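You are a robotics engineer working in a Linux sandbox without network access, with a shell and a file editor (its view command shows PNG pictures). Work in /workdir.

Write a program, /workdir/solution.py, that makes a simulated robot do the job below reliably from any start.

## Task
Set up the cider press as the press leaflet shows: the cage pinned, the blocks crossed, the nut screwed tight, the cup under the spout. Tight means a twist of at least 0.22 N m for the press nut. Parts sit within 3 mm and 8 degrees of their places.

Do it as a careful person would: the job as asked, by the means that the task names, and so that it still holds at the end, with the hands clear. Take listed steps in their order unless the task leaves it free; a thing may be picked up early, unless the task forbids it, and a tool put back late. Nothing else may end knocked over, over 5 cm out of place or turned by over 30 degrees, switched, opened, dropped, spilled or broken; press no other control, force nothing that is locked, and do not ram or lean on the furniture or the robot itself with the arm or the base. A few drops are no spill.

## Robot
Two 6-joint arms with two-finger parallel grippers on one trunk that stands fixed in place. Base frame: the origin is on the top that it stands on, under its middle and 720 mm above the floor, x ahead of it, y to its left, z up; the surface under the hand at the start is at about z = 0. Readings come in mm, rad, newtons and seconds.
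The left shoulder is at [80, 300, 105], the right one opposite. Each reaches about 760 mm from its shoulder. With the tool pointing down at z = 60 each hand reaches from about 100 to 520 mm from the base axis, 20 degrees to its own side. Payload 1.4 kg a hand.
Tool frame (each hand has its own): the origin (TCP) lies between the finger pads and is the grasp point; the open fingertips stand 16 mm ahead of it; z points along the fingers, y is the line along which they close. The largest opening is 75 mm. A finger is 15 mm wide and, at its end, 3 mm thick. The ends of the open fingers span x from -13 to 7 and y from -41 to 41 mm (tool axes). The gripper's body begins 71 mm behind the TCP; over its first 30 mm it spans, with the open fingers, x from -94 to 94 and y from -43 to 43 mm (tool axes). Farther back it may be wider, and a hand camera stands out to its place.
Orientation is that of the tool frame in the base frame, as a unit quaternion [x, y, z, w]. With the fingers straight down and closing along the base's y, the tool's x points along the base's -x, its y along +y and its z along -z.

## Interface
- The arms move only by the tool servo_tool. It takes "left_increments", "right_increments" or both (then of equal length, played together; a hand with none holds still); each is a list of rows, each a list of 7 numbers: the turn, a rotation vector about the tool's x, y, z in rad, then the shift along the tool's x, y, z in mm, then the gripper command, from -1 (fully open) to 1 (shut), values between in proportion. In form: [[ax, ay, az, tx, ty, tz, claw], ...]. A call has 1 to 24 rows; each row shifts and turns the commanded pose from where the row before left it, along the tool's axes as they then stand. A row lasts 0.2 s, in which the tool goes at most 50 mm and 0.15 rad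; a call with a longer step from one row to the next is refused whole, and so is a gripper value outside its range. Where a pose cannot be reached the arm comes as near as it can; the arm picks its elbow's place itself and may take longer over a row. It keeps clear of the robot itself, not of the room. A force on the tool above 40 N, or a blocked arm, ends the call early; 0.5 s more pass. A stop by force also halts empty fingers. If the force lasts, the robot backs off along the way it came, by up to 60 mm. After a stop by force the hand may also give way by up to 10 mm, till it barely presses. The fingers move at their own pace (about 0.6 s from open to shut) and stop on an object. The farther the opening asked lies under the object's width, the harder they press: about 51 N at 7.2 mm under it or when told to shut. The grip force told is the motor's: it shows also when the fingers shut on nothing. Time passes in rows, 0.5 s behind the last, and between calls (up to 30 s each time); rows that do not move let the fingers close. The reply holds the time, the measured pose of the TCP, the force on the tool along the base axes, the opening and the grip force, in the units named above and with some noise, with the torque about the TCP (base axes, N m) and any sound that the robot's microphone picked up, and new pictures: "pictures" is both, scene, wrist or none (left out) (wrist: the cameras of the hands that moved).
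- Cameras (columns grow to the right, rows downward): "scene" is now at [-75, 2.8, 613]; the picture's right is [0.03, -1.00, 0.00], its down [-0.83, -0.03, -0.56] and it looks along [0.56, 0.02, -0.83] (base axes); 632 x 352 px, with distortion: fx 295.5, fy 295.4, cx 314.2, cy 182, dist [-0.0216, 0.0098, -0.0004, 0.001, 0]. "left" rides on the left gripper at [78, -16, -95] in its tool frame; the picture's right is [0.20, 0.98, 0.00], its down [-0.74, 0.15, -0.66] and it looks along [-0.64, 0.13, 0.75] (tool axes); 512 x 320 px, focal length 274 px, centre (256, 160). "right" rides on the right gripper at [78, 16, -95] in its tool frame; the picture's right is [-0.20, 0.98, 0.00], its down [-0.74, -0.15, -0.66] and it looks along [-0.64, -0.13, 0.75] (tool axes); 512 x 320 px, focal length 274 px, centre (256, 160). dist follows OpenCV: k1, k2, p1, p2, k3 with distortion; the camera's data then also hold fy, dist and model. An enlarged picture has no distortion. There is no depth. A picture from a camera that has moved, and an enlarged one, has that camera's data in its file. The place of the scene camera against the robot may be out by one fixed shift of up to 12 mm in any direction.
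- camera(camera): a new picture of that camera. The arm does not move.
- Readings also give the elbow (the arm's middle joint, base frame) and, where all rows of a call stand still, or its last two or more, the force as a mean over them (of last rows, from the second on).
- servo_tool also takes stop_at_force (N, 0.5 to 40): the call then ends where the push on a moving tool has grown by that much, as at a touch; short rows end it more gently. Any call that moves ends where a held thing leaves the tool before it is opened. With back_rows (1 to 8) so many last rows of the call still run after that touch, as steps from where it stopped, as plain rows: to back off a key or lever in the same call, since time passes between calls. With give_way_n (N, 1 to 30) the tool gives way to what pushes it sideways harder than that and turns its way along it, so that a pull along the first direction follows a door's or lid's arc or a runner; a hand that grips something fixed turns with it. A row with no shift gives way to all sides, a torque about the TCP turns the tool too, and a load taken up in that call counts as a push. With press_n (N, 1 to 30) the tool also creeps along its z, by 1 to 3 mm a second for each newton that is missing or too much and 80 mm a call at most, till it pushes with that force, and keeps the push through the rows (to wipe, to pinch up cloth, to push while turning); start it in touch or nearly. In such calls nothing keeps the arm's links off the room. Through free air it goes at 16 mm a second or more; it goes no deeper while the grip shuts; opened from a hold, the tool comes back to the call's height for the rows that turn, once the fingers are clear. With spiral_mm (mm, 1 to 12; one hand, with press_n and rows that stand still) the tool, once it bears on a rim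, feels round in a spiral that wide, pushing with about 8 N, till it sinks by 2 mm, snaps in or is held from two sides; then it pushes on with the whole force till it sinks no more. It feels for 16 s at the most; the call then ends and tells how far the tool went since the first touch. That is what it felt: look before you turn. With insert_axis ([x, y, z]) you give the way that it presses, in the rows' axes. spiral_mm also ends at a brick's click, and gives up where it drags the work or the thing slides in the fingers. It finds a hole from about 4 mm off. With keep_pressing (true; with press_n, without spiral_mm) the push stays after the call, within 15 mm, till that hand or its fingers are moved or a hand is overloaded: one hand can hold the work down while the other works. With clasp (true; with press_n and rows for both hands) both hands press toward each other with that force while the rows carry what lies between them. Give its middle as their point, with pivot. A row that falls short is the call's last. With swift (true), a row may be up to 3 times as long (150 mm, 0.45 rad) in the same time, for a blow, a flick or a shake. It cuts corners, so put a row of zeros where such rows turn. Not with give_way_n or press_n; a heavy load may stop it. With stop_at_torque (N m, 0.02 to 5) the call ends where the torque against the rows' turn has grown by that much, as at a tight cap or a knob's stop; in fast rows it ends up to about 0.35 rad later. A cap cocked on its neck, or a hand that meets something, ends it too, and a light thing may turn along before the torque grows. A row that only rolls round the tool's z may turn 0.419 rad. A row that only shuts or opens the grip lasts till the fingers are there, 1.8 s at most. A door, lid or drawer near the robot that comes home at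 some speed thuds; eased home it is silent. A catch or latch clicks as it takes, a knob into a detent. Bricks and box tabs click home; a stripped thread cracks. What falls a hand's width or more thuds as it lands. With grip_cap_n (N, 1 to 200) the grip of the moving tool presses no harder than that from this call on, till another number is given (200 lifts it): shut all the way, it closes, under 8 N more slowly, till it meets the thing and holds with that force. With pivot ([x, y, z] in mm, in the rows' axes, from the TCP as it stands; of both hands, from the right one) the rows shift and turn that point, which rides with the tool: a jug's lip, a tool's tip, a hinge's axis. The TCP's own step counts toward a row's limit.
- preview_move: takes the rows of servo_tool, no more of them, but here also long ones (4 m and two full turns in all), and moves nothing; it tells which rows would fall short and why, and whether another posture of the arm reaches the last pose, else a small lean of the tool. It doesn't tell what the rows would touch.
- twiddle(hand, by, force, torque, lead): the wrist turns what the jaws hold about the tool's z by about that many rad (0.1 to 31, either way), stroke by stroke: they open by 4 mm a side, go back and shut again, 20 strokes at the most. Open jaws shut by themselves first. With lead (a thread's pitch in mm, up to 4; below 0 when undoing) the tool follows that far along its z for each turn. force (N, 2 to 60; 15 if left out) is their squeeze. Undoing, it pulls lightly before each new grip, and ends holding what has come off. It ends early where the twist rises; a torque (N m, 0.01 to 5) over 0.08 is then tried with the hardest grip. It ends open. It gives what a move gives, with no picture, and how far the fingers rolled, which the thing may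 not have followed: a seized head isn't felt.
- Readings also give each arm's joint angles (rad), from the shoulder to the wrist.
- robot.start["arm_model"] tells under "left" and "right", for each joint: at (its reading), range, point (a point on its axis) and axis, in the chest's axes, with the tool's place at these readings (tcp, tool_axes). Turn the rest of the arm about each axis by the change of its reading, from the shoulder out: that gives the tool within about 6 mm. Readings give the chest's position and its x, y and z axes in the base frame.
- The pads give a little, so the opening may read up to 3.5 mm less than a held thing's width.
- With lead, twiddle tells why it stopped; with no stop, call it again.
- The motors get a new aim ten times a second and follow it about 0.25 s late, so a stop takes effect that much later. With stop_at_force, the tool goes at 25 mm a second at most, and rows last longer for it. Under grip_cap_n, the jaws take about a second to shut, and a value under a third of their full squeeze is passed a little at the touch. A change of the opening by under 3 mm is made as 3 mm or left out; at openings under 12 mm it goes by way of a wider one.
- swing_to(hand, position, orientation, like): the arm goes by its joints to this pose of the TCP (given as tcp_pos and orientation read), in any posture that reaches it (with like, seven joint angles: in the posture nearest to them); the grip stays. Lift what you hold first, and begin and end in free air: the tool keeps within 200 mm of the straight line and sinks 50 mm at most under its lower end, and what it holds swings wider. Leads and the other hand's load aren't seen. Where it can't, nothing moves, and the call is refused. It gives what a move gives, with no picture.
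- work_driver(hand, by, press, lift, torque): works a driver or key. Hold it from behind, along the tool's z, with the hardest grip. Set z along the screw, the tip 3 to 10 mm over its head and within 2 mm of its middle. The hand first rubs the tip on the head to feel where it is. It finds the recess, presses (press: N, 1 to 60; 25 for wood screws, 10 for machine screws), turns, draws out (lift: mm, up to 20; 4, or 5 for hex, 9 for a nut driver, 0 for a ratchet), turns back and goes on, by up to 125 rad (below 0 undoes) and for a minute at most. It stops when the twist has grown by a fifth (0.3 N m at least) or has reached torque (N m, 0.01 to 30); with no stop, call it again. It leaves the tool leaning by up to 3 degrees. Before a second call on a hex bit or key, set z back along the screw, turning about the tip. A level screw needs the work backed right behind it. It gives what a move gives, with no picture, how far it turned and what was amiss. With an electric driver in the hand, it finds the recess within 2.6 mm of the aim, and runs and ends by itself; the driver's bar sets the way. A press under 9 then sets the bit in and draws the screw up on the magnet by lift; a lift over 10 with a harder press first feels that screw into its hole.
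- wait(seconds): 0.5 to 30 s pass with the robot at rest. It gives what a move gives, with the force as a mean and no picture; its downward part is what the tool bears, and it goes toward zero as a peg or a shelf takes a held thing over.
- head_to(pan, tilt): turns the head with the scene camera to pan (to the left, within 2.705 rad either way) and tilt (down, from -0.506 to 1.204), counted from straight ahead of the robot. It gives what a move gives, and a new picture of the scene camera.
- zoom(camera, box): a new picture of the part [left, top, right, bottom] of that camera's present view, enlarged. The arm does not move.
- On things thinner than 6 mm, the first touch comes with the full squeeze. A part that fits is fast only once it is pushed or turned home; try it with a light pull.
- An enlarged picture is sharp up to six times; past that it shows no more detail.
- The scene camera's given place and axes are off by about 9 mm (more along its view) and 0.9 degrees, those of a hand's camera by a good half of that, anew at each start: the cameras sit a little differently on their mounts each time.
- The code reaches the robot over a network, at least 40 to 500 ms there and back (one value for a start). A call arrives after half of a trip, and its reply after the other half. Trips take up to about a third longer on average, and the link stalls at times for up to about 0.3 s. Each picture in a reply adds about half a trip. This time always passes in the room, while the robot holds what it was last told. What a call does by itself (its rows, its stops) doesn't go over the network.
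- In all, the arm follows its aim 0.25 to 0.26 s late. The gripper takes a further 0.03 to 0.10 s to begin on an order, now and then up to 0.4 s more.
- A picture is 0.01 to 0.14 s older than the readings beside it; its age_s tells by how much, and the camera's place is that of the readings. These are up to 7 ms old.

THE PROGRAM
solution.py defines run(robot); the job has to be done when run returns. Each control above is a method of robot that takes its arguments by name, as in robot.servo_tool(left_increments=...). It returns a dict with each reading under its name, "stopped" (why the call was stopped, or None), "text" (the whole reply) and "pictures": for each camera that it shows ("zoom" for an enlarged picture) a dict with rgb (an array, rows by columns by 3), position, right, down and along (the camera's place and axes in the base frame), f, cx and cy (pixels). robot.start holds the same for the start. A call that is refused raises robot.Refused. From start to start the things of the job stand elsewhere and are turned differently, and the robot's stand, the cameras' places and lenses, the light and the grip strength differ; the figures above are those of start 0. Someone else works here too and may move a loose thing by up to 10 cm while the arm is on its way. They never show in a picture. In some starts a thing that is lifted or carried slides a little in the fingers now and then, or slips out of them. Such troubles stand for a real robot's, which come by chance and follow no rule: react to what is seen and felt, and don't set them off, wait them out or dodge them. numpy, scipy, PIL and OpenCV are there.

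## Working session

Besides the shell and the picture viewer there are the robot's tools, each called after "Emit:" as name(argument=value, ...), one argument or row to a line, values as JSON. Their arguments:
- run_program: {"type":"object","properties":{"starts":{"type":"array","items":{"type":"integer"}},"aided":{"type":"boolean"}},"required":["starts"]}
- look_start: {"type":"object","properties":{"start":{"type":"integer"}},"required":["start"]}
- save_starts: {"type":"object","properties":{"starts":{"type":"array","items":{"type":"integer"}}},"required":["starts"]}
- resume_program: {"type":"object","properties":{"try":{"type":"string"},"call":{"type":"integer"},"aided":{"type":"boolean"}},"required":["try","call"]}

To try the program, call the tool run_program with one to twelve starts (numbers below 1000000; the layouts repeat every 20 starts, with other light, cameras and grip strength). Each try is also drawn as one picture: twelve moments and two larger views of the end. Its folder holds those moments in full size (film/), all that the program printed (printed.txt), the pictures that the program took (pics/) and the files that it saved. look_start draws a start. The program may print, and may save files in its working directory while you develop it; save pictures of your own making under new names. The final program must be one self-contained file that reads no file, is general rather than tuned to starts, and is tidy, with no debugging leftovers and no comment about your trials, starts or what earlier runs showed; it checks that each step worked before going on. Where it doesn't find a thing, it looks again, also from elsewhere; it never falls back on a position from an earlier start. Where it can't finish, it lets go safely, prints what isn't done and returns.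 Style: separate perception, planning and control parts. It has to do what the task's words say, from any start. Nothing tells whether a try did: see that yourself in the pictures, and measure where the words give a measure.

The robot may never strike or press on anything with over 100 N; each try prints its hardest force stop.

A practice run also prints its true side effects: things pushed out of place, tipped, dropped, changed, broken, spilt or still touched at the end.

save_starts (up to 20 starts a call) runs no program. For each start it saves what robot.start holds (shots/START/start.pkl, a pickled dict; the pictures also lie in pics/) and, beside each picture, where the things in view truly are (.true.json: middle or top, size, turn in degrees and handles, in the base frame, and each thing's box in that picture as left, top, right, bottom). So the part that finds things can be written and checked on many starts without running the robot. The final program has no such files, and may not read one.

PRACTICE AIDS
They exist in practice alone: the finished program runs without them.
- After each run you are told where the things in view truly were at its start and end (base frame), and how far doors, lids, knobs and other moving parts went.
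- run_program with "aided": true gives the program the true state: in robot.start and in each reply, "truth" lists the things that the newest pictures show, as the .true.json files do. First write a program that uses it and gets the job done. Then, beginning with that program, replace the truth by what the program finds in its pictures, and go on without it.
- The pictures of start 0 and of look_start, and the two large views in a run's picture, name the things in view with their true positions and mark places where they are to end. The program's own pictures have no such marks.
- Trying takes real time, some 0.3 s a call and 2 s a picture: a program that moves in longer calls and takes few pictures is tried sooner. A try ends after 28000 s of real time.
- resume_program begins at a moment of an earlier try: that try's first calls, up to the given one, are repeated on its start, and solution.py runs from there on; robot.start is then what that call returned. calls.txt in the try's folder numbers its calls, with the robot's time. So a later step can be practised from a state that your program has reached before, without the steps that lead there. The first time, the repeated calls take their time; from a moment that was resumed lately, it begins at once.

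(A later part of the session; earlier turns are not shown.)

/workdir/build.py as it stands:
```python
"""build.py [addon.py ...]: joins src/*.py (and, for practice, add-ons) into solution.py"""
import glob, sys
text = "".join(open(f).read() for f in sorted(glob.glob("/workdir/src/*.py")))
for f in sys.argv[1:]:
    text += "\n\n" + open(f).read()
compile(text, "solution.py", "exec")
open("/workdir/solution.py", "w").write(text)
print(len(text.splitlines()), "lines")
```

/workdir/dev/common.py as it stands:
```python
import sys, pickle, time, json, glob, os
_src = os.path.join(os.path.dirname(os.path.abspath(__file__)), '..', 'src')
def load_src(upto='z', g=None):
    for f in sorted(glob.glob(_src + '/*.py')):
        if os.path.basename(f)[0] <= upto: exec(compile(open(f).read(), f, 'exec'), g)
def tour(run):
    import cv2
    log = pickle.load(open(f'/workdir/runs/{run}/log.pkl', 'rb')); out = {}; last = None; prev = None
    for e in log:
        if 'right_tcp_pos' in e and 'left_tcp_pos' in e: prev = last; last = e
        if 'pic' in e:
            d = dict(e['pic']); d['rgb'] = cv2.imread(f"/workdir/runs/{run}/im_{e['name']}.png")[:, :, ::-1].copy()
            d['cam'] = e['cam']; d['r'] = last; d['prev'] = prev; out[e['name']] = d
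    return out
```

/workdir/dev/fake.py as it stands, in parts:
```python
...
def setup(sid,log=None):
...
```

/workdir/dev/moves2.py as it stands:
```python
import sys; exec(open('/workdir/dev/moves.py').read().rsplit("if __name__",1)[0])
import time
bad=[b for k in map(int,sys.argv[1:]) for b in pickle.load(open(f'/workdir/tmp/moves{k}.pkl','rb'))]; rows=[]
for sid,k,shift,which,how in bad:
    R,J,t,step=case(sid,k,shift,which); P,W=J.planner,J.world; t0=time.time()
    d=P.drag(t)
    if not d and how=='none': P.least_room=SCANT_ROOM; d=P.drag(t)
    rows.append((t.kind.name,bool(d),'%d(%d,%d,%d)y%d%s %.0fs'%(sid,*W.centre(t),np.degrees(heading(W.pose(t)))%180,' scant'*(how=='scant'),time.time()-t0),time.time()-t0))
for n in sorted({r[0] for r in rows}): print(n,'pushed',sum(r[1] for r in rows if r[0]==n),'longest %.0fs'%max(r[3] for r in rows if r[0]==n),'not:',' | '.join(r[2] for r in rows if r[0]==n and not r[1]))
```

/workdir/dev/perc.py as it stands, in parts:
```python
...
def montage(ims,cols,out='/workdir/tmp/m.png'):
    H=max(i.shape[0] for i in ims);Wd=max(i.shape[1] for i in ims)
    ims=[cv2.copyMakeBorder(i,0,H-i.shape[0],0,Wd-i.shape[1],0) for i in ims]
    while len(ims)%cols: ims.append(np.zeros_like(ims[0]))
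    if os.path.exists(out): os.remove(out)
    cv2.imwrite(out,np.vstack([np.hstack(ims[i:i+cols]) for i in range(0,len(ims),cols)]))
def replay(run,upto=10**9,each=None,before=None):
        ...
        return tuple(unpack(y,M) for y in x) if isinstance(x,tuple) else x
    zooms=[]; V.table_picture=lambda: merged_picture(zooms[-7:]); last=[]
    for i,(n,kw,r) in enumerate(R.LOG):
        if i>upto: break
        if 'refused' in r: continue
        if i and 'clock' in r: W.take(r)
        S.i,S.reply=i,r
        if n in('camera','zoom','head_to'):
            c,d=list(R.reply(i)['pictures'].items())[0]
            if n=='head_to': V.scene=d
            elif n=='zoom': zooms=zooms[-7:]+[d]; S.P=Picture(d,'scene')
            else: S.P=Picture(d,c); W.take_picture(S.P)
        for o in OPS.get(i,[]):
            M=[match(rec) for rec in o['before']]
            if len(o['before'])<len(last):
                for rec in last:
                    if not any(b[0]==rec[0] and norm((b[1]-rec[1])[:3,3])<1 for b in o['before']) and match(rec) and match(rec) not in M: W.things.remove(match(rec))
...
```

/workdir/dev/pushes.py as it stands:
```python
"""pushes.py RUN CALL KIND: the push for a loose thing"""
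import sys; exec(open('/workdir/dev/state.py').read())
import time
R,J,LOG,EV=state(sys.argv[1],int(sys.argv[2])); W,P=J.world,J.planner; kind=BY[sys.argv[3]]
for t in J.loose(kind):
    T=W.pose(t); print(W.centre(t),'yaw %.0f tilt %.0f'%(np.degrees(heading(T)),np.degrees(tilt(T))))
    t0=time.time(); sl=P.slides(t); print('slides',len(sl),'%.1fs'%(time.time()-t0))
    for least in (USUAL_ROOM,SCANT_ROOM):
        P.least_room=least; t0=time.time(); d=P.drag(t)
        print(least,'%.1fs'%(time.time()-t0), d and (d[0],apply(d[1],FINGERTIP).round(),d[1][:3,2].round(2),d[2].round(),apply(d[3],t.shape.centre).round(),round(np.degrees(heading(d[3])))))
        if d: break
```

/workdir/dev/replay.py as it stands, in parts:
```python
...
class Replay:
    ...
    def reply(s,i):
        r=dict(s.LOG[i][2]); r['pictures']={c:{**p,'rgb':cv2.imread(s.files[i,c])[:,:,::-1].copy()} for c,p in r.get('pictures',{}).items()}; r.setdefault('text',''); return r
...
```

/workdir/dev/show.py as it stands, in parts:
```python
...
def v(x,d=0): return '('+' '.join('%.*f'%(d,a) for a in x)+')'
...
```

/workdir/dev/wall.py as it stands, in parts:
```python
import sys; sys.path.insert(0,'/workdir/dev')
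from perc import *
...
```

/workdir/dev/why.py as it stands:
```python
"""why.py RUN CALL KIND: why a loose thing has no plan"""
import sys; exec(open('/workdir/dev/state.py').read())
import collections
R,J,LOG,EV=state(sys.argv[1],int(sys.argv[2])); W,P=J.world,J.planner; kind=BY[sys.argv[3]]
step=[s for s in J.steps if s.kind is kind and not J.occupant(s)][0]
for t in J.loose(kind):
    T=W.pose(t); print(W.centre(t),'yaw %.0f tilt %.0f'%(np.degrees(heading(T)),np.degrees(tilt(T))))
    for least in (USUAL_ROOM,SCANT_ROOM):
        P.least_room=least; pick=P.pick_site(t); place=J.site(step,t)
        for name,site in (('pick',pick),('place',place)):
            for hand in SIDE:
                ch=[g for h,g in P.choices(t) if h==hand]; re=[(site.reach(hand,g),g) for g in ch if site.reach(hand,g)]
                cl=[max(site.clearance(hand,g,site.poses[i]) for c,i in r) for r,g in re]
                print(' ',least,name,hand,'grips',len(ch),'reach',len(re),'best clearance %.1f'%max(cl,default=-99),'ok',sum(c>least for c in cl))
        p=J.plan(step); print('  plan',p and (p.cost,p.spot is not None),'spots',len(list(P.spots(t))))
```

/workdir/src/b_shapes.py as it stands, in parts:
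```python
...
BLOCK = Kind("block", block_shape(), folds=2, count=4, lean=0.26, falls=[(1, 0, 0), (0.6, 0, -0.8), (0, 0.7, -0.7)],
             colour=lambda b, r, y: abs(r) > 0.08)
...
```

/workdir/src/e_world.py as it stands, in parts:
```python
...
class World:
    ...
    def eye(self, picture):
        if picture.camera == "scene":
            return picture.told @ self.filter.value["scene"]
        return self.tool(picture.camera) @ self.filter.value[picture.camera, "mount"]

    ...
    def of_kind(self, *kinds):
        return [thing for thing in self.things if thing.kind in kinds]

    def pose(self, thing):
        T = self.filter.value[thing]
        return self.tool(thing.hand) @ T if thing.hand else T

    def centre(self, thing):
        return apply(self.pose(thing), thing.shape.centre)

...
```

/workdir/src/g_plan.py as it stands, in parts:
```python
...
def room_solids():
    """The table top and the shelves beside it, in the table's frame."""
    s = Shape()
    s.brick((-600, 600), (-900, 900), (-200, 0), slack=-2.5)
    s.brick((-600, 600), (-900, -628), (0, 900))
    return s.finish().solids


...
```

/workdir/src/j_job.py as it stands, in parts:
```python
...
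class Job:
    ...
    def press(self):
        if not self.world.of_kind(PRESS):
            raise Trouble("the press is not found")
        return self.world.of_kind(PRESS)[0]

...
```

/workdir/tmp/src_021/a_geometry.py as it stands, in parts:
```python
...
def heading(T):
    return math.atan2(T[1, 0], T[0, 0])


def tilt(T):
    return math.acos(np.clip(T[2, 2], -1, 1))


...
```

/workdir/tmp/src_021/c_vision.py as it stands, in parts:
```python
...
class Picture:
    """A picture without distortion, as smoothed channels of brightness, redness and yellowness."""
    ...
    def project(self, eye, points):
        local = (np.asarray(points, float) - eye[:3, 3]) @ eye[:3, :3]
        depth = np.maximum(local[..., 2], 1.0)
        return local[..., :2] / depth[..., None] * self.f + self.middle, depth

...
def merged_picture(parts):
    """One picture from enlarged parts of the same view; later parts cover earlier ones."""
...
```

View /workdir/tmp/m.png

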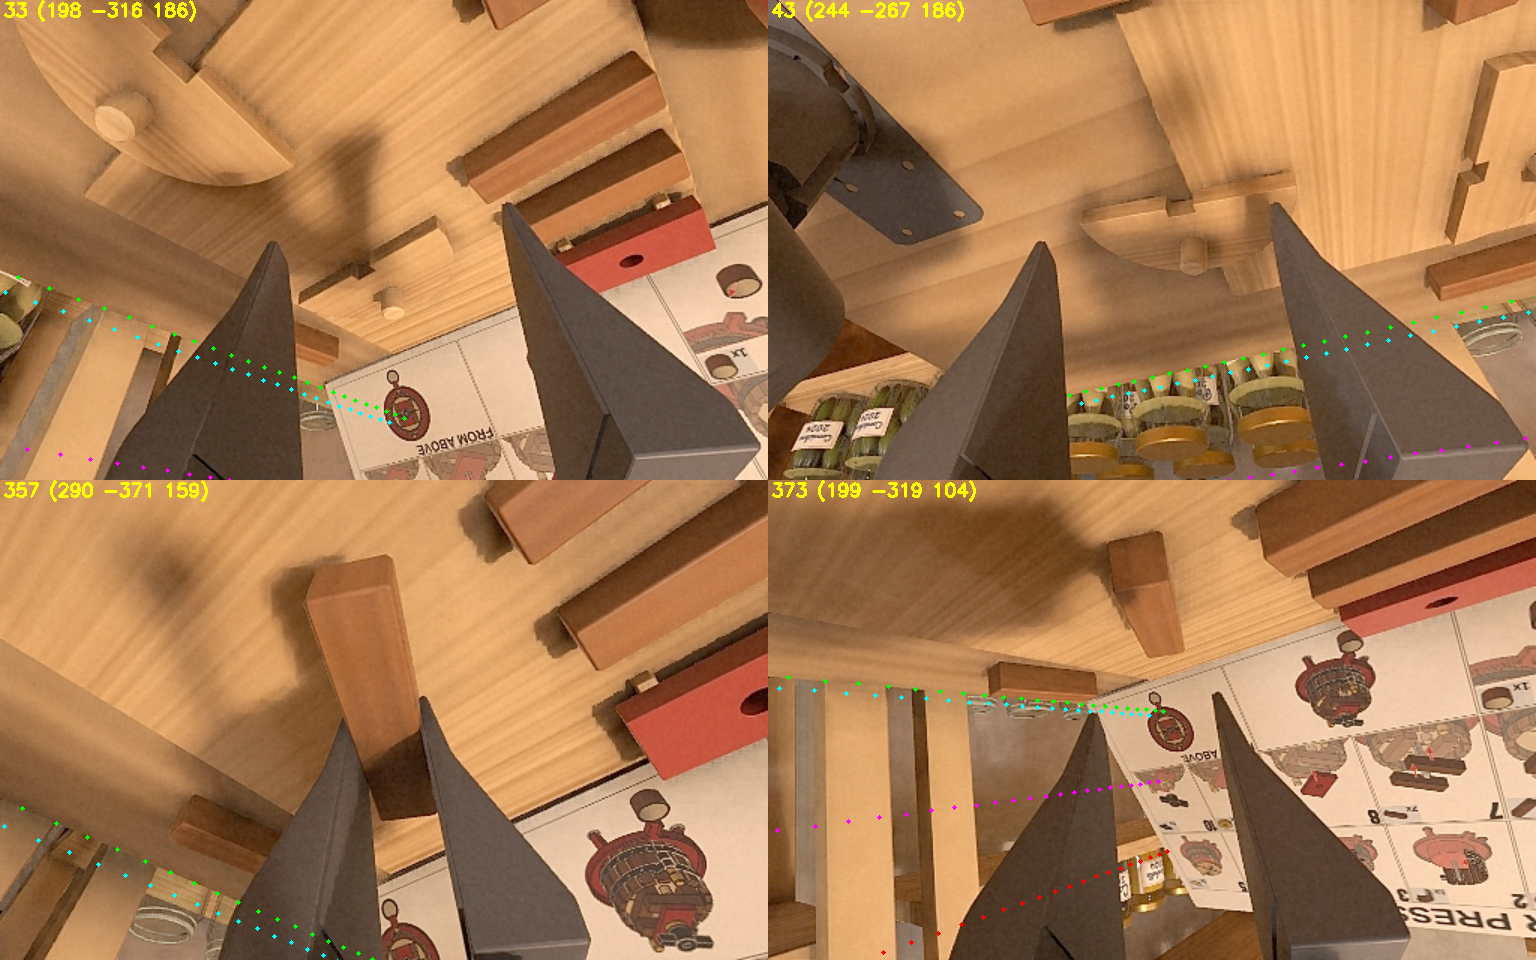

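```bash
cd /workdir/dev; export OMP_NUM_THREADS=1 OPENBLAS_NUM_THREADS=1; cat > wall2.py <<'EOF'
import sys; sys.path.insert(0,'/workdir/dev')
from perc import *
run='021_start85'; R=Replay(run); ims=[]
def pano(P,eye,tag):
    xs=np.arange(100,600,0.7); zs=np.arange(260,-60,-0.7); X,Z=np.meshgrid(xs,zs)
    px,d=P.project(eye,np.stack([X,0*X-698,Z],-1)); im=cv2.remap(P.rgb[:,:,::-1],px.astype('f4'),None,cv2.INTER_LINEAR); im=np.clip((im/255.)**0.7*270,0,255).astype('u1')
    for x in range(100,600,50): cv2.putText(im,'|%d'%x,(int((x-100)/0.7),450),0,0.45,(0,255,255),1)
    cv2.putText(im,'%s %s'%(tag,v(eye[:3,3])),(3,16),0,0.6,(0,255,255),2); return im
e=next(e for e in R.EV if e.get('op')=='survey'); i=e['call']
ims.append(pano(merged_picture([R.reply(k)['pictures']['zoom'] for k in range(i-6,i+1)]),e['eye'],'scene'))
for c in (373,357,33):
    e=next(e for e in R.EV if e.get('op')=='observe' and e['call']==c); ims.append(pano(Picture(R.reply(c)['pictures']['right'],'right'),e['eye'],c))
montage(ims,2)
EOF
python3 wall2.py; cat ../tmp/m2.txt
```

```text
(no output)
```

View /workdir/tmp/m.png

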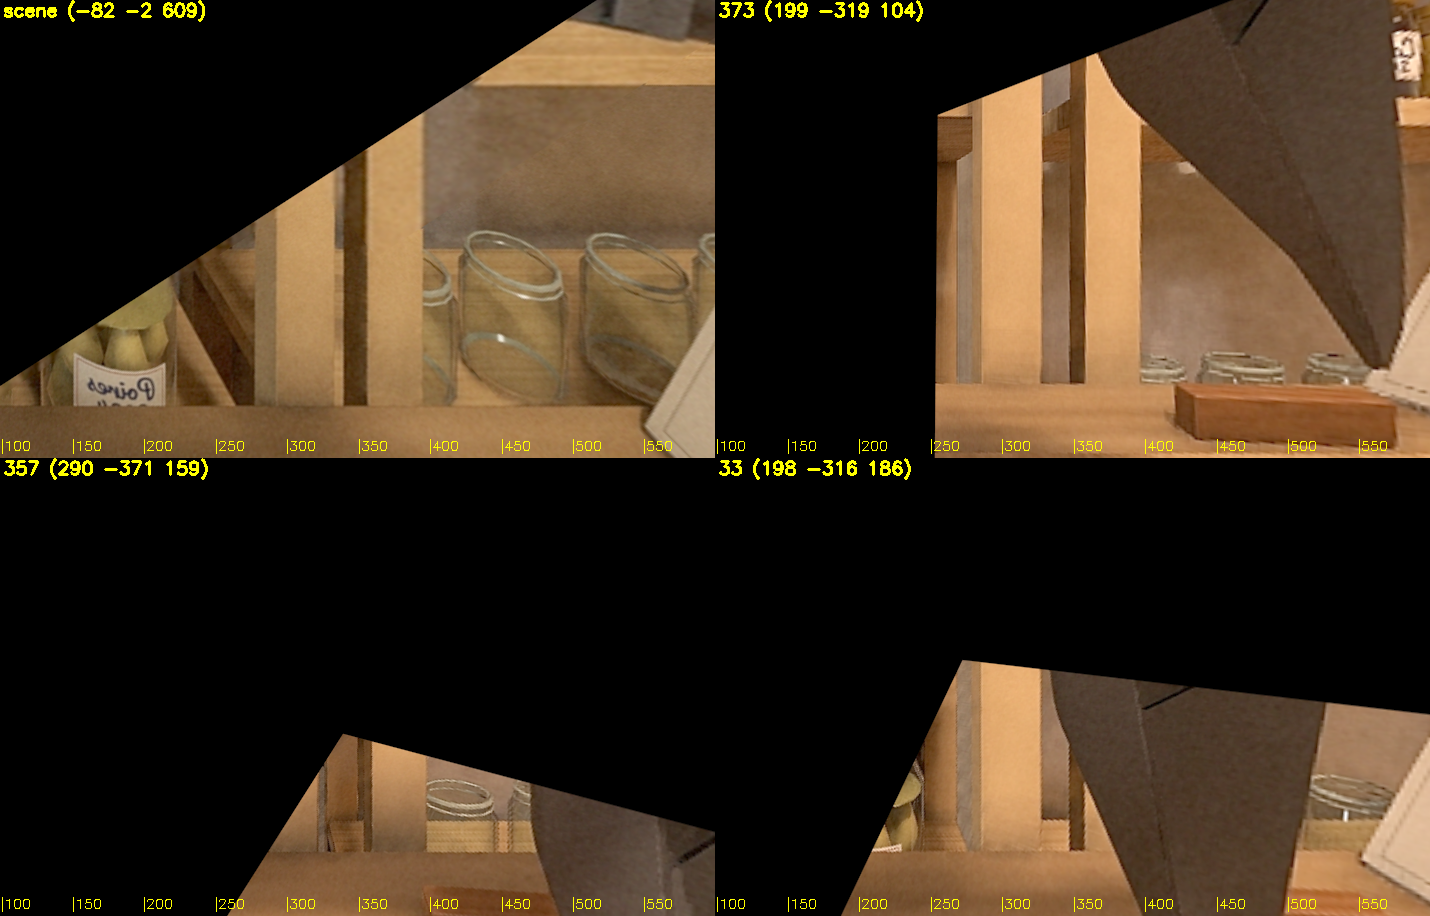

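```bash
cd /workdir; export OMP_NUM_THREADS=1 OPENBLAS_NUM_THREADS=1; pkill -f moves2.py; sed -i 's/s.brick((-600, 600), (-900, -628), (0, 900))/s.brick((-600, 600), (-900, -602), (0, 900))/' src/g_plan.py; python3 build.py dev/rec.py; cd dev; for c in 489 531; do timeout 200 python3 why.py 021_start85 $c block | grep -v " left \|place"; timeout 100 python3 pushes.py 021_start85 $c block | tail -1; done; (timeout 500 python3 fake.py 0 6 > ../tmp/k0.txt 2>&1 & timeout 500 python3 fake.py 5 8 > ../tmp/k1.txt 2>&1; wait); cat ../tmp/k0.txt ../tmp/k1.txt
```

```text
3117 lines
[ 406.28 -585.72   10.06] yaw 7 tilt 3
  -1.0 pick right grips 442 reach 265 best clearance 8.0 ok 114
  plan (np.float64(2.001485252492608), False) spots 36
  -3.0 pick right grips 442 reach 265 best clearance 8.0 ok 126
  plan (np.float64(2.001485252492608), False) spots 36
-1.0 1.2s ('right', array([ 351., -603.,   11.]), array([ 0.25, -0.46, -0.85]), array([30., 19.,  0.]), array([ 437., -578.,   11.]), -8)
[ 398.63 -597.06    7.07] yaw 9 tilt 3
  -1.0 pick right grips 442 reach 324 best clearance 7.1 ok 30
  plan (np.float64(3.8059703224468113), True) spots 36
  -3.0 pick right grips 442 reach 324 best clearance 7.1 ok 43
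  plan (np.float64(3.8059703224468113), True) spots 36
-1.0 4.2s ('right', array([ 339., -604.,   11.]), array([ 0.45, -0.47, -0.76]), array([ 33., -10.,   0.]), array([ 424., -592.,   11.]), 32)
The press is set up.
0 clock 852 calls 289 pics 279 cpu 21 vl vl vr vr bloc:r2.9 stir r0.45 stir r0.45 r60 l103 r77 l103 r77 l103 r77 cup:l4.9 via cup:l3.2
The press is set up.
6 clock 820 calls 284 pics 279 cpu 29 vl vl vr vr bloc:r3.5 via stir r0.45 stir r0.45 r60 l95 r86 l95 r86 l95 r86
Trouble: no block is found within reach.
Trouble: no block is found within reach.
Trouble: no block is found within reach.
Not done: the near upper block, the thrust plate, the washer, the press nut, the cup.
5 clock 493 calls 173 pics 189 cpu 26 vl vl vr vr low-:l2.5 via high:l2.5 via bloc:r3.5 via bloc:r3.5 via
The press is set up.
8 clock 959 calls 333 pics 317 cpu 43 vl vl vr vr low-:l4.6 via high:l2.5 via bloc:r3.5 via bloc:r3.5 via bloc:r3.2 vl stir r0.45 stir r0.45 r69 l60 r103 l60 r103 l60 r103 r43
```

```bash
cd /workdir/dev; export OMP_NUM_THREADS=1 OPENBLAS_NUM_THREADS=1; python3 - <<'EOF'
exec(open('/workdir/dev/fake.py').read().split("if __name__")[0])
R,J=setup(5); W=J.world
for t in W.of_kind(BLOCK): print(W.centre(t),np.degrees(heading(W.pose(t))),np.degrees(tilt(W.pose(t))))
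print(W.table[:3,3], W.pose(J.press())[:3,3])
EOF
```

```text
[ 237. -302.   21.] 173.0 0.0
[ 345. -321.   21.] -90.0 0.0
[ 397. -321.   21.] -90.0 0.0
[319. -69.   0.] [ 292. -155.    0.]
```

```bash
cd /workdir; rm -rf tmp/src_022; cp -r src tmp/src_022; python3 build.py dev/rec.py
```

```text
3117 lines
```

Emit:
run_program(
  starts=[85,88,65,15,17,19,24,34,61,62,69,70],
  aided=true,
)

```text
start 85: the program ran to its end; ended at 1143 s after 890 calls; force stops 0; side effects: none; picture: runs/022_start85/film.png
truly, at the start (base frame, mm): low-eyed cage half middle [327.0, 444.0, 50.0], turned 124.0 degrees; high-eyed cage half middle [372.0, 255.0, 53.0], turned -92.0 degrees; locking pin middle [254.0, 162.0, 45.0], turned -92.0 degrees; half-moon lid middle [208.0, -451.0, 24.0], turned 178.0 degrees; locking pin middle [309.0, 160.0, 45.0], turned -92.0 degrees; half-moon lid middle [392.0, -462.0, 26.0], turned -90.0 degrees; pressing block middle [405.0, -582.0, 11.0], turned -173.0 degrees; pressing block middle [237.0, -302.0, 21.0], turned 173.0 degrees; pressing block middle [345.0, -321.0, 21.0], turned -90.0 degrees; pressing block middle [397.0, -321.0, 21.0], turned -90.0 degrees; thrust plate middle [466.0, -321.0, 23.0], turned 0.0 degrees; thrust washer middle [179.0, 271.0, 5.0], turned 107.0 degrees; tasting cup middle [554.0, 108.0, 19.0], turned 111.0 degrees; press nut middle [491.0, -164.0, 13.0], turned -74.0 degrees; cage board middle [352.0, 269.0, 22.0], turned -92.0 degrees; block board middle [356.0, -406.0, 9.0], turned -90.0 degrees
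truly, at the end (base frame, mm): low-eyed cage half middle [292.0, -121.0, 93.0], turned -90.0 degrees; high-eyed cage half middle [292.0, -188.0, 93.0], turned -90.0 degrees; locking pin middle [378.0, -154.0, 120.0], turned -139.0 degrees; half-moon lid middle [260.0, -154.0, 124.0], turned 90.0 degrees; locking pin middle [206.0, -155.0, 120.0], turned -120.0 degrees; half-moon lid middle [324.0, -154.0, 123.0], turned -90.0 degrees; pressing block middle [292.0, -187.0, 131.0], turned 180.0 degrees; pressing block middle [291.0, -122.0, 131.0], turned -179.0 degrees; pressing block middle [325.0, -156.0, 153.0], turned -89.0 degrees; pressing block middle [259.0, -155.0, 153.0], turned -89.0 degrees; thrust plate middle [293.0, -155.0, 170.0], turned 91.0 degrees; thrust washer middle [293.0, -155.0, 181.0], turned 3.0 degrees; tasting cup middle [152.0, -155.0, 19.0], turned 127.0 degrees; press nut middle [292.0, -155.0, 199.0], turned -16.0 degrees; cider press middle [280.0, -155.0, 104.0], turned -90.0 degrees; cage board middle [352.0, 269.0, 22.0], turned -92.0 degrees
Trouble: the block slipped out of the fingers.
Trouble: the fingers did not get to the washer.
Trouble: the fingers did not get to the washer.
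Trouble: the fingers did not get to the washer.
The press is set up.

start 88: the program ran to its end; ended at 1214 s after 990 calls; force stops 0; side effects: none; picture: runs/022_start88/film.png
truly, at the start (base frame, mm): low-eyed cage half middle [589.0, 38.0, 43.0], turned 130.0 degrees; high-eyed cage half middle [329.0, 260.0, 53.0], turned -89.0 degrees; locking pin middle [215.0, 162.0, 45.0], turned -89.0 degrees; half-moon lid middle [222.0, -512.0, 26.0], turned 85.0 degrees; locking pin middle [270.0, 163.0, 45.0], turned -89.0 degrees; half-moon lid middle [371.0, -487.0, 26.0], turned -90.0 degrees; pressing block middle [271.0, -346.0, 21.0], turned -90.0 degrees; pressing block middle [323.0, -346.0, 21.0], turned -90.0 degrees; pressing block middle [375.0, -346.0, 21.0], turned -90.0 degrees; thrust plate middle [444.0, -346.0, 23.0], turned 0.0 degrees; thrust washer middle [180.0, 272.0, 14.0], turned -155.0 degrees; tasting cup middle [154.0, 112.0, 19.0], turned 125.0 degrees; press nut middle [449.0, -480.0, 23.0], turned -90.0 degrees; cage board middle [308.0, 273.0, 22.0], turned -89.0 degrees; cider press middle [280.0, -155.0, 104.0], turned -90.0 degrees; block board middle [334.0, -431.0, 9.0], turned -90.0 degrees
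truly, at the end (base frame, mm): low-eyed cage half middle [294.0, -122.0, 93.0], turned -89.0 degrees; high-eyed cage half middle [295.0, -189.0, 93.0], turned -90.0 degrees; locking pin middle [208.0, -156.0, 120.0], turned -133.0 degrees; half-moon lid middle [261.0, -154.0, 123.0], turned 90.0 degrees; locking pin middle [381.0, -155.0, 120.0], turned -135.0 degrees; half-moon lid middle [325.0, -156.0, 123.0], turned -90.0 degrees; pressing block middle [260.0, -156.0, 153.0], turned 90.0 degrees; pressing block middle [324.0, -155.0, 153.0], turned -90.0 degrees; pressing block middle [291.0, -186.0, 131.0], turned 0.0 degrees; pressing block middle [292.0, -122.0, 131.0], turned 1.0 degrees; thrust plate middle [293.0, -154.0, 170.0], turned 90.0 degrees; thrust washer middle [292.0, -154.0, 181.0], turned 129.0 degrees; tasting cup middle [152.0, -154.0, 19.0], turned -116.0 degrees; press nut middle [292.0, -155.0, 199.0], turned -21.0 degrees; cider press middle [280.0, -155.0, 104.0], turned -90.0 degrees; cage board middle [308.0, 273.0, 22.0], turned -89.0 degrees
Trouble: the lid does not go into its place.
Trouble: the lid does not go into its place.
Trouble: the arm was stopped on its way.
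Trouble: the arm was stopped on its way.
Trouble: the lid is not where it was.
Trouble: the lid is not where it was.
Trouble: the block is not where it was.
Trouble: there is no room for the fingers at the washer.
Not done: the low-eyed cage half.

start 65: the program ran to its end; ended at 1198 s after 909 calls; force stops 0; side effects: none; picture: runs/022_start65/film.png
truly, at the start (base frame, mm): low-eyed cage half middle [327.0, 444.0, 50.0], turned 124.0 degrees; high-eyed cage half middle [372.0, 255.0, 53.0], turned -92.0 degrees; locking pin middle [254.0, 162.0, 45.0], turned -92.0 degrees; half-moon lid middle [208.0, -451.0, 24.0], turned 178.0 degrees; locking pin middle [309.0, 160.0, 45.0], turned -92.0 degrees; half-moon lid middle [392.0, -462.0, 26.0], turned -90.0 degrees; pressing block middle [237.0, -302.0, 21.0], turned 173.0 degrees; pressing block middle [345.0, -321.0, 21.0], turned -90.0 degrees; pressing block middle [397.0, -321.0, 21.0], turned -90.0 degrees; thrust plate middle [466.0, -321.0, 23.0], turned 0.0 degrees; thrust washer middle [179.0, 271.0, 5.0], turned 107.0 degrees; tasting cup middle [554.0, 108.0, 19.0], turned 111.0 degrees; press nut middle [491.0, -164.0, 13.0], turned -74.0 degrees; cage board middle [352.0, 269.0, 22.0], turned -92.0 degrees; block board middle [356.0, -406.0, 9.0], turned -90.0 degrees; cider press middle [280.0, -155.0, 104.0], turned -90.0 degrees
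truly, at the end (base frame, mm): low-eyed cage half middle [292.0, -122.0, 93.0], turned -90.0 degrees; high-eyed cage half middle [292.0, -188.0, 93.0], turned -90.0 degrees; locking pin middle [378.0, -155.0, 120.0], turned -138.0 degrees; half-moon lid middle [324.0, -156.0, 124.0], turned -90.0 degrees; locking pin middle [205.0, -155.0, 120.0], turned -136.0 degrees; half-moon lid middle [260.0, -156.0, 123.0], turned 90.0 degrees; pressing block middle [292.0, -187.0, 131.0], turned 180.0 degrees; pressing block middle [292.0, -122.0, 131.0], turned 180.0 degrees; pressing block middle [259.0, -154.0, 153.0], turned -90.0 degrees; pressing block middle [324.0, -155.0, 153.0], turned -90.0 degrees; thrust plate middle [292.0, -156.0, 170.0], turned 90.0 degrees; thrust washer middle [293.0, -155.0, 181.0], turned 0.0 degrees; tasting cup middle [152.0, -154.0, 19.0], turned 115.0 degrees; press nut middle [292.0, -155.0, 199.0], turned -16.0 degrees; cider press middle [280.0, -155.0, 104.0], turned -90.0 degrees; cage board middle [352.0, 269.0, 22.0], turned -92.0 degrees
Trouble: the block is not where it was.
Trouble: there is no room for the fingers at the block.
Trouble: the block slipped out of the fingers.
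Trouble: the fingers did not get to the washer.
Trouble: the fingers did not get to the washer.
Trouble: the fingers did not get to the washer.
The press is set up.

start 15: the program ran to its end; ended at 1488 s after 427 calls; force stops 0; side effects: press cage low on the floor; picture: runs/022_start15/film.png
truly, at the start (base frame, mm): low-eyed cage half middle [410.0, 426.0, 48.0], turned -90.0 degrees; high-eyed cage half middle [335.0, 262.0, 53.0], turned -97.0 degrees; locking pin middle [209.0, 181.0, 45.0], turned -97.0 degrees; locking pin middle [264.0, 174.0, 45.0], turned -97.0 degrees; half-moon lid middle [384.0, -480.0, 26.0], turned -88.0 degrees; pressing block middle [451.0, -172.0, 11.0], turned -3.0 degrees; pressing block middle [170.0, -455.0, 16.0], turned 28.0 degrees; pressing block middle [333.0, -340.0, 21.0], turned -88.0 degrees; pressing block middle [385.0, -338.0, 21.0], turned -88.0 degrees; thrust plate middle [543.0, -165.0, 6.0], turned -167.0 degrees; thrust washer middle [203.0, 332.0, 15.0], turned 59.0 degrees; tasting cup middle [458.0, 116.0, 19.0], turned -126.0 degrees; press nut middle [462.0, -471.0, 23.0], turned -88.0 degrees; cage board middle [317.0, 278.0, 22.0], turned -97.0 degrees; block board middle [346.0, -425.0, 9.0], turned -88.0 degrees; cider press middle [280.0, -155.0, 104.0], turned -90.0 degrees
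truly, at the end (base frame, mm): low-eyed cage half middle [-244.0, 565.0, -679.0], turned 76.0 degrees; high-eyed cage half middle [335.0, 262.0, 53.0], turned -97.0 degrees; locking pin middle [209.0, 181.0, 45.0], turned -97.0 degrees; half-moon lid middle [289.0, -482.0, 26.0], turned -88.0 degrees; locking pin middle [264.0, 174.0, 45.0], turned -97.0 degrees; half-moon lid middle [407.0, -459.0, 26.0], turned -86.0 degrees; pressing block middle [349.0, 1.0, 11.0], turned -30.0 degrees; pressing block middle [170.0, -455.0, 16.0], turned 28.0 degrees; pressing block middle [333.0, -340.0, 21.0], turned -88.0 degrees; pressing block middle [385.0, -338.0, 21.0], turned -88.0 degrees; thrust plate middle [543.0, -165.0, 6.0], turned -167.0 degrees; thrust washer middle [203.0, 332.0, 15.0], turned 59.0 degrees; tasting cup middle [458.0, 116.0, 19.0], turned -126.0 degrees; press nut middle [462.0, -471.0, 23.0], turned -88.0 degrees; cider press middle [280.0, -155.0, 104.0], turned -90.0 degrees; cage board middle [317.0, 278.0, 22.0], turned -97.0 degrees
Trouble: the low-eyed half slipped out of the fingers.
Trouble: no low-eyed half is found within reach.
Trouble: no low-eyed half is found within reach.
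Trouble: no low-eyed half is found within reach.
Trouble: no low-eyed half is found within reach.
Trouble: no low-eyed half is found within reach.
Trouble: no low-eyed half is found within reach.
Not done: the low-eyed cage half, the high-eyed cage half, the far locking pin, the locking pin by the spout, the far lid, the near lid, the left lower block, the right lower block, the far upper block, the near upper block, the thrust plate, the washer, the press nut, the cup.

start 17: the program ran to its end; ended at 1439 s after 847 calls; force stops 0; side effects: none; picture: runs/022_start17/film.png
truly, at the start (base frame, mm): low-eyed cage half middle [403.0, 463.0, 49.0], turned -136.0 degrees; high-eyed cage half middle [373.0, 270.0, 53.0], turned -92.0 degrees; locking pin middle [255.0, 177.0, 45.0], turned -92.0 degrees; half-moon lid middle [173.0, -485.0, 22.0], turned 179.0 degrees; locking pin middle [310.0, 175.0, 45.0], turned -92.0 degrees; half-moon lid middle [334.0, -484.0, 26.0], turned 83.0 degrees; pressing block middle [223.0, -336.0, 21.0], turned -88.0 degrees; pressing block middle [275.0, -335.0, 21.0], turned -88.0 degrees; pressing block middle [327.0, -333.0, 21.0], turned -88.0 degrees; pressing block middle [379.0, -332.0, 21.0], turned -88.0 degrees; thrust plate middle [448.0, -329.0, 23.0], turned 2.0 degrees; thrust washer middle [441.0, 18.0, 5.0], turned 58.0 degrees; tasting cup middle [162.0, 129.0, 19.0], turned 85.0 degrees; press nut middle [457.0, -464.0, 23.0], turned -88.0 degrees; cage board middle [354.0, 284.0, 22.0], turned -92.0 degrees; block board middle [341.0, -418.0, 9.0], turned -88.0 degrees
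truly, at the end (base frame, mm): low-eyed cage half middle [292.0, -122.0, 93.0], turned -90.0 degrees; high-eyed cage half middle [292.0, -188.0, 93.0], turned -90.0 degrees; locking pin middle [378.0, -155.0, 120.0], turned -136.0 degrees; half-moon lid middle [261.0, -156.0, 124.0], turned 90.0 degrees; locking pin middle [206.0, -155.0, 120.0], turned -134.0 degrees; half-moon lid middle [325.0, -155.0, 123.0], turned -90.0 degrees; pressing block middle [292.0, -123.0, 131.0], turned 0.0 degrees; pressing block middle [324.0, -156.0, 153.0], turned -91.0 degrees; pressing block middle [261.0, -155.0, 153.0], turned -90.0 degrees; pressing block middle [290.0, -187.0, 131.0], turned 1.0 degrees; thrust plate middle [293.0, -155.0, 170.0], turned 90.0 degrees; thrust washer middle [293.0, -154.0, 181.0], turned 55.0 degrees; tasting cup middle [151.0, -154.0, 19.0], turned -111.0 degrees; press nut middle [292.0, -155.0, 199.0], turned -15.0 degrees; cider press middle [280.0, -155.0, 104.0], turned -90.0 degrees; cage board middle [354.0, 284.0, 22.0], turned -92.0 degrees
The press is set up.

start 19: the program ran to its end; ended at 1009 s after 802 calls; force stops 0; side effects: none; picture: runs/022_start19/film.png
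truly, at the start (base frame, mm): low-eyed cage half middle [441.0, 432.0, 49.0], turned -5.0 degrees; high-eyed cage half middle [336.0, 256.0, 53.0], turned -92.0 degrees; locking pin middle [217.0, 163.0, 45.0], turned -92.0 degrees; half-moon lid middle [262.0, -489.0, 26.0], turned -99.0 degrees; locking pin middle [272.0, 161.0, 45.0], turned -92.0 degrees; half-moon lid middle [356.0, -504.0, 26.0], turned -99.0 degrees; pressing block middle [168.0, -435.0, 17.0], turned 102.0 degrees; pressing block middle [220.0, -335.0, 21.0], turned -165.0 degrees; pressing block middle [332.0, -357.0, 21.0], turned -99.0 degrees; pressing block middle [383.0, -365.0, 21.0], turned -99.0 degrees; thrust plate middle [538.0, -144.0, 6.0], turned -73.0 degrees; thrust washer middle [287.0, 393.0, 15.0], turned 79.0 degrees; tasting cup middle [512.0, 199.0, 19.0], turned -163.0 degrees; press nut middle [434.0, -511.0, 23.0], turned -99.0 degrees; cage board middle [317.0, 270.0, 22.0], turned -92.0 degrees; cider press middle [280.0, -155.0, 104.0], turned -90.0 degrees
truly, at the end (base frame, mm): low-eyed cage half middle [292.0, -122.0, 93.0], turned -90.0 degrees; high-eyed cage half middle [292.0, -189.0, 93.0], turned -90.0 degrees; locking pin middle [379.0, -155.0, 120.0], turned -152.0 degrees; half-moon lid middle [260.0, -155.0, 123.0], turned 90.0 degrees; locking pin middle [206.0, -155.0, 120.0], turned -124.0 degrees; half-moon lid middle [324.0, -154.0, 123.0], turned -91.0 degrees; pressing block middle [260.0, -155.0, 153.0], turned 91.0 degrees; pressing block middle [324.0, -155.0, 153.0], turned 90.0 degrees; pressing block middle [291.0, -188.0, 131.0], turned 0.0 degrees; pressing block middle [291.0, -124.0, 131.0], turned -1.0 degrees; thrust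 plate middle [293.0, -155.0, 170.0], turned -90.0 degrees; thrust washer middle [292.0, -154.0, 181.0], turned -2.0 degrees; tasting cup middle [151.0, -156.0, 19.0], turned -167.0 degrees; press nut middle [292.0, -155.0, 199.0], turned -8.0 degrees; cider press middle [280.0, -155.0, 104.0], turned -90.0 degrees; cage board middle [316.0, 270.0, 22.0], turned -92.0 degrees
Trouble: the plate is not where it was.
The press is set up.

start 24: the program ran to its end; ended at 1001 s after 770 calls; force stops 0; side effects: none; picture: runs/022_start24/film.png
truly, at the start (base frame, mm): low-eyed cage half middle [288.0, 425.0, 53.0], turned -81.0 degrees; high-eyed cage half middle [360.0, 254.0, 53.0], turned -92.0 degrees; locking pin middle [242.0, 162.0, 45.0], turned -92.0 degrees; half-moon lid middle [230.0, -507.0, 26.0], turned 117.0 degrees; locking pin middle [297.0, 160.0, 45.0], turned -92.0 degrees; half-moon lid middle [375.0, -476.0, 26.0], turned -90.0 degrees; pressing block middle [203.0, -379.0, 21.0], turned -79.0 degrees; pressing block middle [277.0, -335.0, 21.0], turned -90.0 degrees; pressing block middle [329.0, -335.0, 21.0], turned -90.0 degrees; pressing block middle [381.0, -336.0, 21.0], turned -90.0 degrees; thrust plate middle [450.0, -336.0, 23.0], turned 0.0 degrees; thrust washer middle [517.0, 144.0, 5.0], turned 104.0 degrees; tasting cup middle [494.0, -8.0, 19.0], turned 1.0 degrees; press nut middle [454.0, -471.0, 23.0], turned -90.0 degrees; cage board middle [341.0, 268.0, 22.0], turned -92.0 degrees; block board middle [339.0, -420.0, 9.0], turned -90.0 degrees
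truly, at the end (base frame, mm): low-eyed cage half middle [293.0, -122.0, 93.0], turned -90.0 degrees; high-eyed cage half middle [292.0, -188.0, 93.0], turned -90.0 degrees; locking pin middle [378.0, -155.0, 120.0], turned -138.0 degrees; half-moon lid middle [260.0, -156.0, 124.0], turned 89.0 degrees; locking pin middle [206.0, -155.0, 120.0], turned -107.0 degrees; half-moon lid middle [324.0, -156.0, 123.0], turned -90.0 degrees; pressing block middle [292.0, -123.0, 131.0], turned 1.0 degrees; pressing block middle [323.0, -155.0, 153.0], turned -89.0 degrees; pressing block middle [261.0, -155.0, 153.0], turned -90.0 degrees; pressing block middle [292.0, -187.0, 131.0], turned 0.0 degrees; thrust plate middle [293.0, -154.0, 170.0], turned 90.0 degrees; thrust washer middle [291.0, -155.0, 181.0], turned 58.0 degrees; tasting cup middle [154.0, -154.0, 19.0], turned 16.0 degrees; press nut middle [292.0, -155.0, 199.0], turned -9.0 degrees; cider press middle [280.0, -155.0, 104.0], turned -90.0 degrees; cage board middle [341.0, 268.0, 22.0], turned -92.0 degrees
The press is set up.

start 34: the program ran to its end; ended at 1141 s after 784 calls; force stops 0; side effects: none; picture: runs/022_start34/film.png
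truly, at the start (base frame, mm): low-eyed cage half middle [353.0, 473.0, 47.0], turned -52.0 degrees; high-eyed cage half middle [365.0, 257.0, 53.0], turned -90.0 degrees; locking pin middle [250.0, 160.0, 45.0], turned -90.0 degrees; half-moon lid middle [234.0, -456.0, 26.0], turned -140.0 degrees; locking pin middle [305.0, 160.0, 45.0], turned -90.0 degrees; half-moon lid middle [377.0, -476.0, 26.0], turned -89.0 degrees; pressing block middle [201.0, -342.0, 21.0], turned -18.0 degrees; pressing block middle [275.0, -325.0, 21.0], turned -84.0 degrees; pressing block middle [329.0, -336.0, 21.0], turned -89.0 degrees; pressing block middle [381.0, -335.0, 21.0], turned -89.0 degrees; thrust plate middle [570.0, -149.0, 6.0], turned -25.0 degrees; thrust washer middle [224.0, 314.0, 15.0], turned -152.0 degrees; tasting cup middle [529.0, 73.0, 19.0], turned 142.0 degrees; press nut middle [456.0, -470.0, 23.0], turned -89.0 degrees; cage board middle [345.0, 270.0, 22.0], turned -90.0 degrees; block board middle [340.0, -421.0, 9.0], turned -89.0 degrees
truly, at the end (base frame, mm): low-eyed cage half middle [293.0, -122.0, 93.0], turned -90.0 degrees; high-eyed cage half middle [293.0, -189.0, 93.0], turned -90.0 degrees; locking pin middle [379.0, -155.0, 120.0], turned -137.0 degrees; half-moon lid middle [325.0, -154.0, 124.0], turned -91.0 degrees; locking pin middle [206.0, -155.0, 120.0], turned -121.0 degrees; half-moon lid middle [259.0, -155.0, 123.0], turned 90.0 degrees; pressing block middle [259.0, -155.0, 153.0], turned -90.0 degrees; pressing block middle [323.0, -155.0, 153.0], turned -91.0 degrees; pressing block middle [292.0, -186.0, 131.0], turned 2.0 degrees; pressing block middle [292.0, -124.0, 131.0], turned -2.0 degrees; thrust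 plate middle [293.0, -155.0, 170.0], turned -90.0 degrees; thrust washer middle [291.0, -155.0, 181.0], turned -151.0 degrees; tasting cup middle [154.0, -155.0, 19.0], turned 158.0 degrees; press nut middle [292.0, -155.0, 199.0], turned -16.0 degrees; cider press middle [280.0, -155.0, 104.0], turned -90.0 degrees; cage board middle [345.0, 270.0, 22.0], turned -90.0 degrees
Trouble: the nut is not where it was.
The press is set up.

start 61: the program ran to its end; ended at 1280 s after 767 calls; force stops 0; side effects: none; picture: runs/022_start61/film.png
truly, at the start (base frame, mm): low-eyed cage half middle [314.0, 427.0, 52.0], turned -64.0 degrees; high-eyed cage half middle [355.0, 259.0, 53.0], turned -88.0 degrees; locking pin middle [244.0, 159.0, 45.0], turned -88.0 degrees; half-moon lid middle [286.0, -493.0, 26.0], turned -87.0 degrees; locking pin middle [299.0, 161.0, 45.0], turned -88.0 degrees; half-moon lid middle [381.0, -488.0, 26.0], turned -87.0 degrees; pressing block middle [176.0, -449.0, 17.0], turned -141.0 degrees; pressing block middle [274.0, -352.0, 21.0], turned -87.0 degrees; pressing block middle [326.0, -349.0, 21.0], turned -87.0 degrees; pressing block middle [378.0, -346.0, 21.0], turned -87.0 degrees; thrust plate middle [447.0, -343.0, 23.0], turned 3.0 degrees; thrust washer middle [161.0, 85.0, 5.0], turned -124.0 degrees; tasting cup middle [430.0, 134.0, 29.0], turned -21.0 degrees; press nut middle [549.0, -174.0, 13.0], turned 91.0 degrees; cage board middle [335.0, 272.0, 22.0], turned -88.0 degrees; cider press middle [280.0, -155.0, 104.0], turned -90.0 degrees
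truly, at the end (base frame, mm): low-eyed cage half middle [292.0, -123.0, 93.0], turned -90.0 degrees; high-eyed cage half middle [292.0, -190.0, 93.0], turned -90.0 degrees; locking pin middle [378.0, -156.0, 120.0], turned -120.0 degrees; half-moon lid middle [260.0, -155.0, 124.0], turned 90.0 degrees; locking pin middle [206.0, -155.0, 120.0], turned -133.0 degrees; half-moon lid middle [323.0, -156.0, 123.0], turned -90.0 degrees; pressing block middle [322.0, -156.0, 153.0], turned 91.0 degrees; pressing block middle [291.0, -187.0, 131.0], turned 0.0 degrees; pressing block middle [291.0, -124.0, 131.0], turned 0.0 degrees; pressing block middle [261.0, -155.0, 153.0], turned 91.0 degrees; thrust plate middle [293.0, -156.0, 170.0], turned 91.0 degrees; thrust washer middle [293.0, -156.0, 181.0], turned 177.0 degrees; tasting cup middle [153.0, -154.0, 19.0], turned -65.0 degrees; press nut middle [292.0, -155.0, 199.0], turned 164.0 degrees; cider press middle [280.0, -155.0, 104.0], turned -90.0 degrees; cage board middle [335.0, 272.0, 22.0], turned -88.0 degrees
The press is set up.

start 62: the program ran to its end; ended at 1291 s after 935 calls; force stops 0; side effects: none; picture: runs/022_start62/film.png
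truly, at the start (base frame, mm): low-eyed cage half middle [408.0, 371.0, 53.0], turned 91.0 degrees; high-eyed cage half middle [367.0, 253.0, 53.0], turned -85.0 degrees; locking pin middle [260.0, 148.0, 45.0], turned -85.0 degrees; half-moon lid middle [249.0, -528.0, 26.0], turned -153.0 degrees; locking pin middle [315.0, 152.0, 45.0], turned -85.0 degrees; half-moon lid middle [386.0, -469.0, 26.0], turned -88.0 degrees; pressing block middle [230.0, -334.0, 21.0], turned -88.0 degrees; pressing block middle [463.0, -170.0, 11.0], turned 80.0 degrees; pressing block middle [334.0, -330.0, 21.0], turned -88.0 degrees; pressing block middle [386.0, -328.0, 21.0], turned -88.0 degrees; thrust plate middle [569.0, -169.0, 6.0], turned -74.0 degrees; thrust washer middle [254.0, 371.0, 15.0], turned -173.0 degrees; tasting cup middle [530.0, 14.0, 19.0], turned -16.0 degrees; press nut middle [465.0, -460.0, 23.0], turned -88.0 degrees; cage board middle [346.0, 265.0, 22.0], turned -85.0 degrees; block board middle [348.0, -415.0, 9.0], turned -88.0 degrees
truly, at the end (base frame, mm): low-eyed cage half middle [293.0, -122.0, 93.0], turned -90.0 degrees; high-eyed cage half middle [293.0, -189.0, 93.0], turned -90.0 degrees; locking pin middle [379.0, -156.0, 120.0], turned -132.0 degrees; half-moon lid middle [324.0, -155.0, 123.0], turned -90.0 degrees; locking pin middle [206.0, -155.0, 120.0], turned -102.0 degrees; half-moon lid middle [259.0, -155.0, 123.0], turned 90.0 degrees; pressing block middle [292.0, -188.0, 131.0], turned -2.0 degrees; pressing block middle [291.0, -124.0, 131.0], turned 0.0 degrees; pressing block middle [322.0, -155.0, 153.0], turned -90.0 degrees; pressing block middle [261.0, -156.0, 153.0], turned 92.0 degrees; thrust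 plate middle [292.0, -156.0, 170.0], turned -89.0 degrees; thrust washer middle [292.0, -155.0, 181.0], turned 81.0 degrees; tasting cup middle [151.0, -154.0, 19.0], turned -4.0 degrees; press nut middle [292.0, -155.0, 199.0], turned -7.0 degrees; cider press middle [280.0, -155.0, 104.0], turned -90.0 degrees; cage board middle [346.0, 265.0, 22.0], turned -85.0 degrees
Trouble: the block is not where it was.
Trouble: the washer does not go into its place.
Trouble: the washer slipped out of the fingers.
The press is set up.

start 69: the program ran to its end; ended at 919 s after 775 calls; force stops 0; side effects: none; picture: runs/022_start69/film.png
truly, at the start (base frame, mm): low-eyed cage half middle [387.0, 423.0, 49.0], turned -123.0 degrees; high-eyed cage half middle [371.0, 259.0, 53.0], turned -91.0 degrees; locking pin middle [254.0, 165.0, 45.0], turned -91.0 degrees; half-moon lid middle [194.0, -464.0, 23.0], turned -114.0 degrees; locking pin middle [309.0, 164.0, 45.0], turned -91.0 degrees; half-moon lid middle [392.0, -462.0, 26.0], turned -90.0 degrees; pressing block middle [199.0, -331.0, 17.0], turned -69.0 degrees; pressing block middle [293.0, -321.0, 21.0], turned -90.0 degrees; pressing block middle [345.0, -321.0, 21.0], turned -90.0 degrees; pressing block middle [397.0, -321.0, 21.0], turned -90.0 degrees; thrust plate middle [466.0, -321.0, 23.0], turned 0.0 degrees; thrust washer middle [518.0, 26.0, 5.0], turned -1.0 degrees; tasting cup middle [489.0, -129.0, 19.0], turned -131.0 degrees; press nut middle [471.0, -456.0, 23.0], turned -90.0 degrees; cage board middle [352.0, 273.0, 22.0], turned -91.0 degrees; block board middle [356.0, -406.0, 9.0], turned -90.0 degrees
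truly, at the end (base frame, mm): low-eyed cage half middle [293.0, -122.0, 93.0], turned -90.0 degrees; high-eyed cage half middle [293.0, -188.0, 93.0], turned -90.0 degrees; locking pin middle [379.0, -155.0, 120.0], turned -150.0 degrees; half-moon lid middle [261.0, -156.0, 124.0], turned 90.0 degrees; locking pin middle [207.0, -155.0, 120.0], turned -136.0 degrees; half-moon lid middle [324.0, -155.0, 123.0], turned -90.0 degrees; pressing block middle [292.0, -123.0, 131.0], turned -1.0 degrees; pressing block middle [325.0, -156.0, 153.0], turned -91.0 degrees; pressing block middle [260.0, -154.0, 153.0], turned -90.0 degrees; pressing block middle [292.0, -187.0, 131.0], turned 1.0 degrees; thrust plate middle [292.0, -155.0, 170.0], turned 90.0 degrees; thrust washer middle [291.0, -154.0, 181.0], turned -44.0 degrees; tasting cup middle [152.0, -155.0, 19.0], turned -121.0 degrees; press nut middle [292.0, -155.0, 199.0], turned -30.0 degrees; cider press middle [280.0, -155.0, 104.0], turned -90.0 degrees; cage board middle [352.0, 273.0, 22.0], turned -91.0 degrees
The press is set up.

start 70: the program ran to its end; ended at 1274 s after 895 calls; force stops 0; side effects: none; picture: runs/022_start70/film.png
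truly, at the start (base frame, mm): low-eyed cage half middle [329.0, 424.0, 50.0], turned 9.0 degrees; high-eyed cage half middle [365.0, 257.0, 53.0], turned -90.0 degrees; locking pin middle [250.0, 160.0, 45.0], turned -90.0 degrees; half-moon lid middle [189.0, -451.0, 21.0], turned 49.0 degrees; locking pin middle [305.0, 160.0, 45.0], turned -90.0 degrees; half-moon lid middle [392.0, -462.0, 26.0], turned -90.0 degrees; pressing block middle [241.0, -321.0, 21.0], turned -90.0 degrees; pressing block middle [288.0, -332.0, 21.0], turned 86.0 degrees; pressing block middle [345.0, -321.0, 21.0], turned -90.0 degrees; pressing block middle [397.0, -321.0, 21.0], turned -90.0 degrees; thrust plate middle [547.0, -133.0, 6.0], turned -150.0 degrees; thrust washer middle [546.0, 29.0, 5.0], turned -62.0 degrees; tasting cup middle [430.0, 397.0, 29.0], turned 29.0 degrees; press nut middle [471.0, -456.0, 23.0], turned -90.0 degrees; cage board middle [345.0, 270.0, 22.0], turned -90.0 degrees; block board middle [356.0, -406.0, 9.0], turned -90.0 degrees
truly, at the end (base frame, mm): low-eyed cage half middle [293.0, -123.0, 93.0], turned -91.0 degrees; high-eyed cage half middle [293.0, -189.0, 93.0], turned -90.0 degrees; locking pin middle [379.0, -156.0, 120.0], turned -134.0 degrees; half-moon lid middle [325.0, -156.0, 124.0], turned -90.0 degrees; locking pin middle [207.0, -155.0, 120.0], turned -135.0 degrees; half-moon lid middle [261.0, -156.0, 123.0], turned 90.0 degrees; pressing block middle [260.0, -154.0, 153.0], turned -90.0 degrees; pressing block middle [324.0, -155.0, 153.0], turned 90.0 degrees; pressing block middle [291.0, -187.0, 131.0], turned 0.0 degrees; pressing block middle [291.0, -122.0, 131.0], turned 0.0 degrees; thrust plate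 middle [293.0, -155.0, 170.0], turned -90.0 degrees; thrust washer middle [293.0, -155.0, 181.0], turned -94.0 degrees; tasting cup middle [151.0, -154.0, 19.0], turned -3.0 degrees; press nut middle [292.0, -155.0, 199.0], turned -48.0 degrees; cider press middle [280.0, -155.0, 104.0], turned -90.0 degrees; cage board middle [345.0, 270.0, 22.0], turned -90.0 degrees
Trouble: the high-eyed half slipped out of the fingers.
Trouble: the nut slipped out of the fingers.
The press is set up.
```

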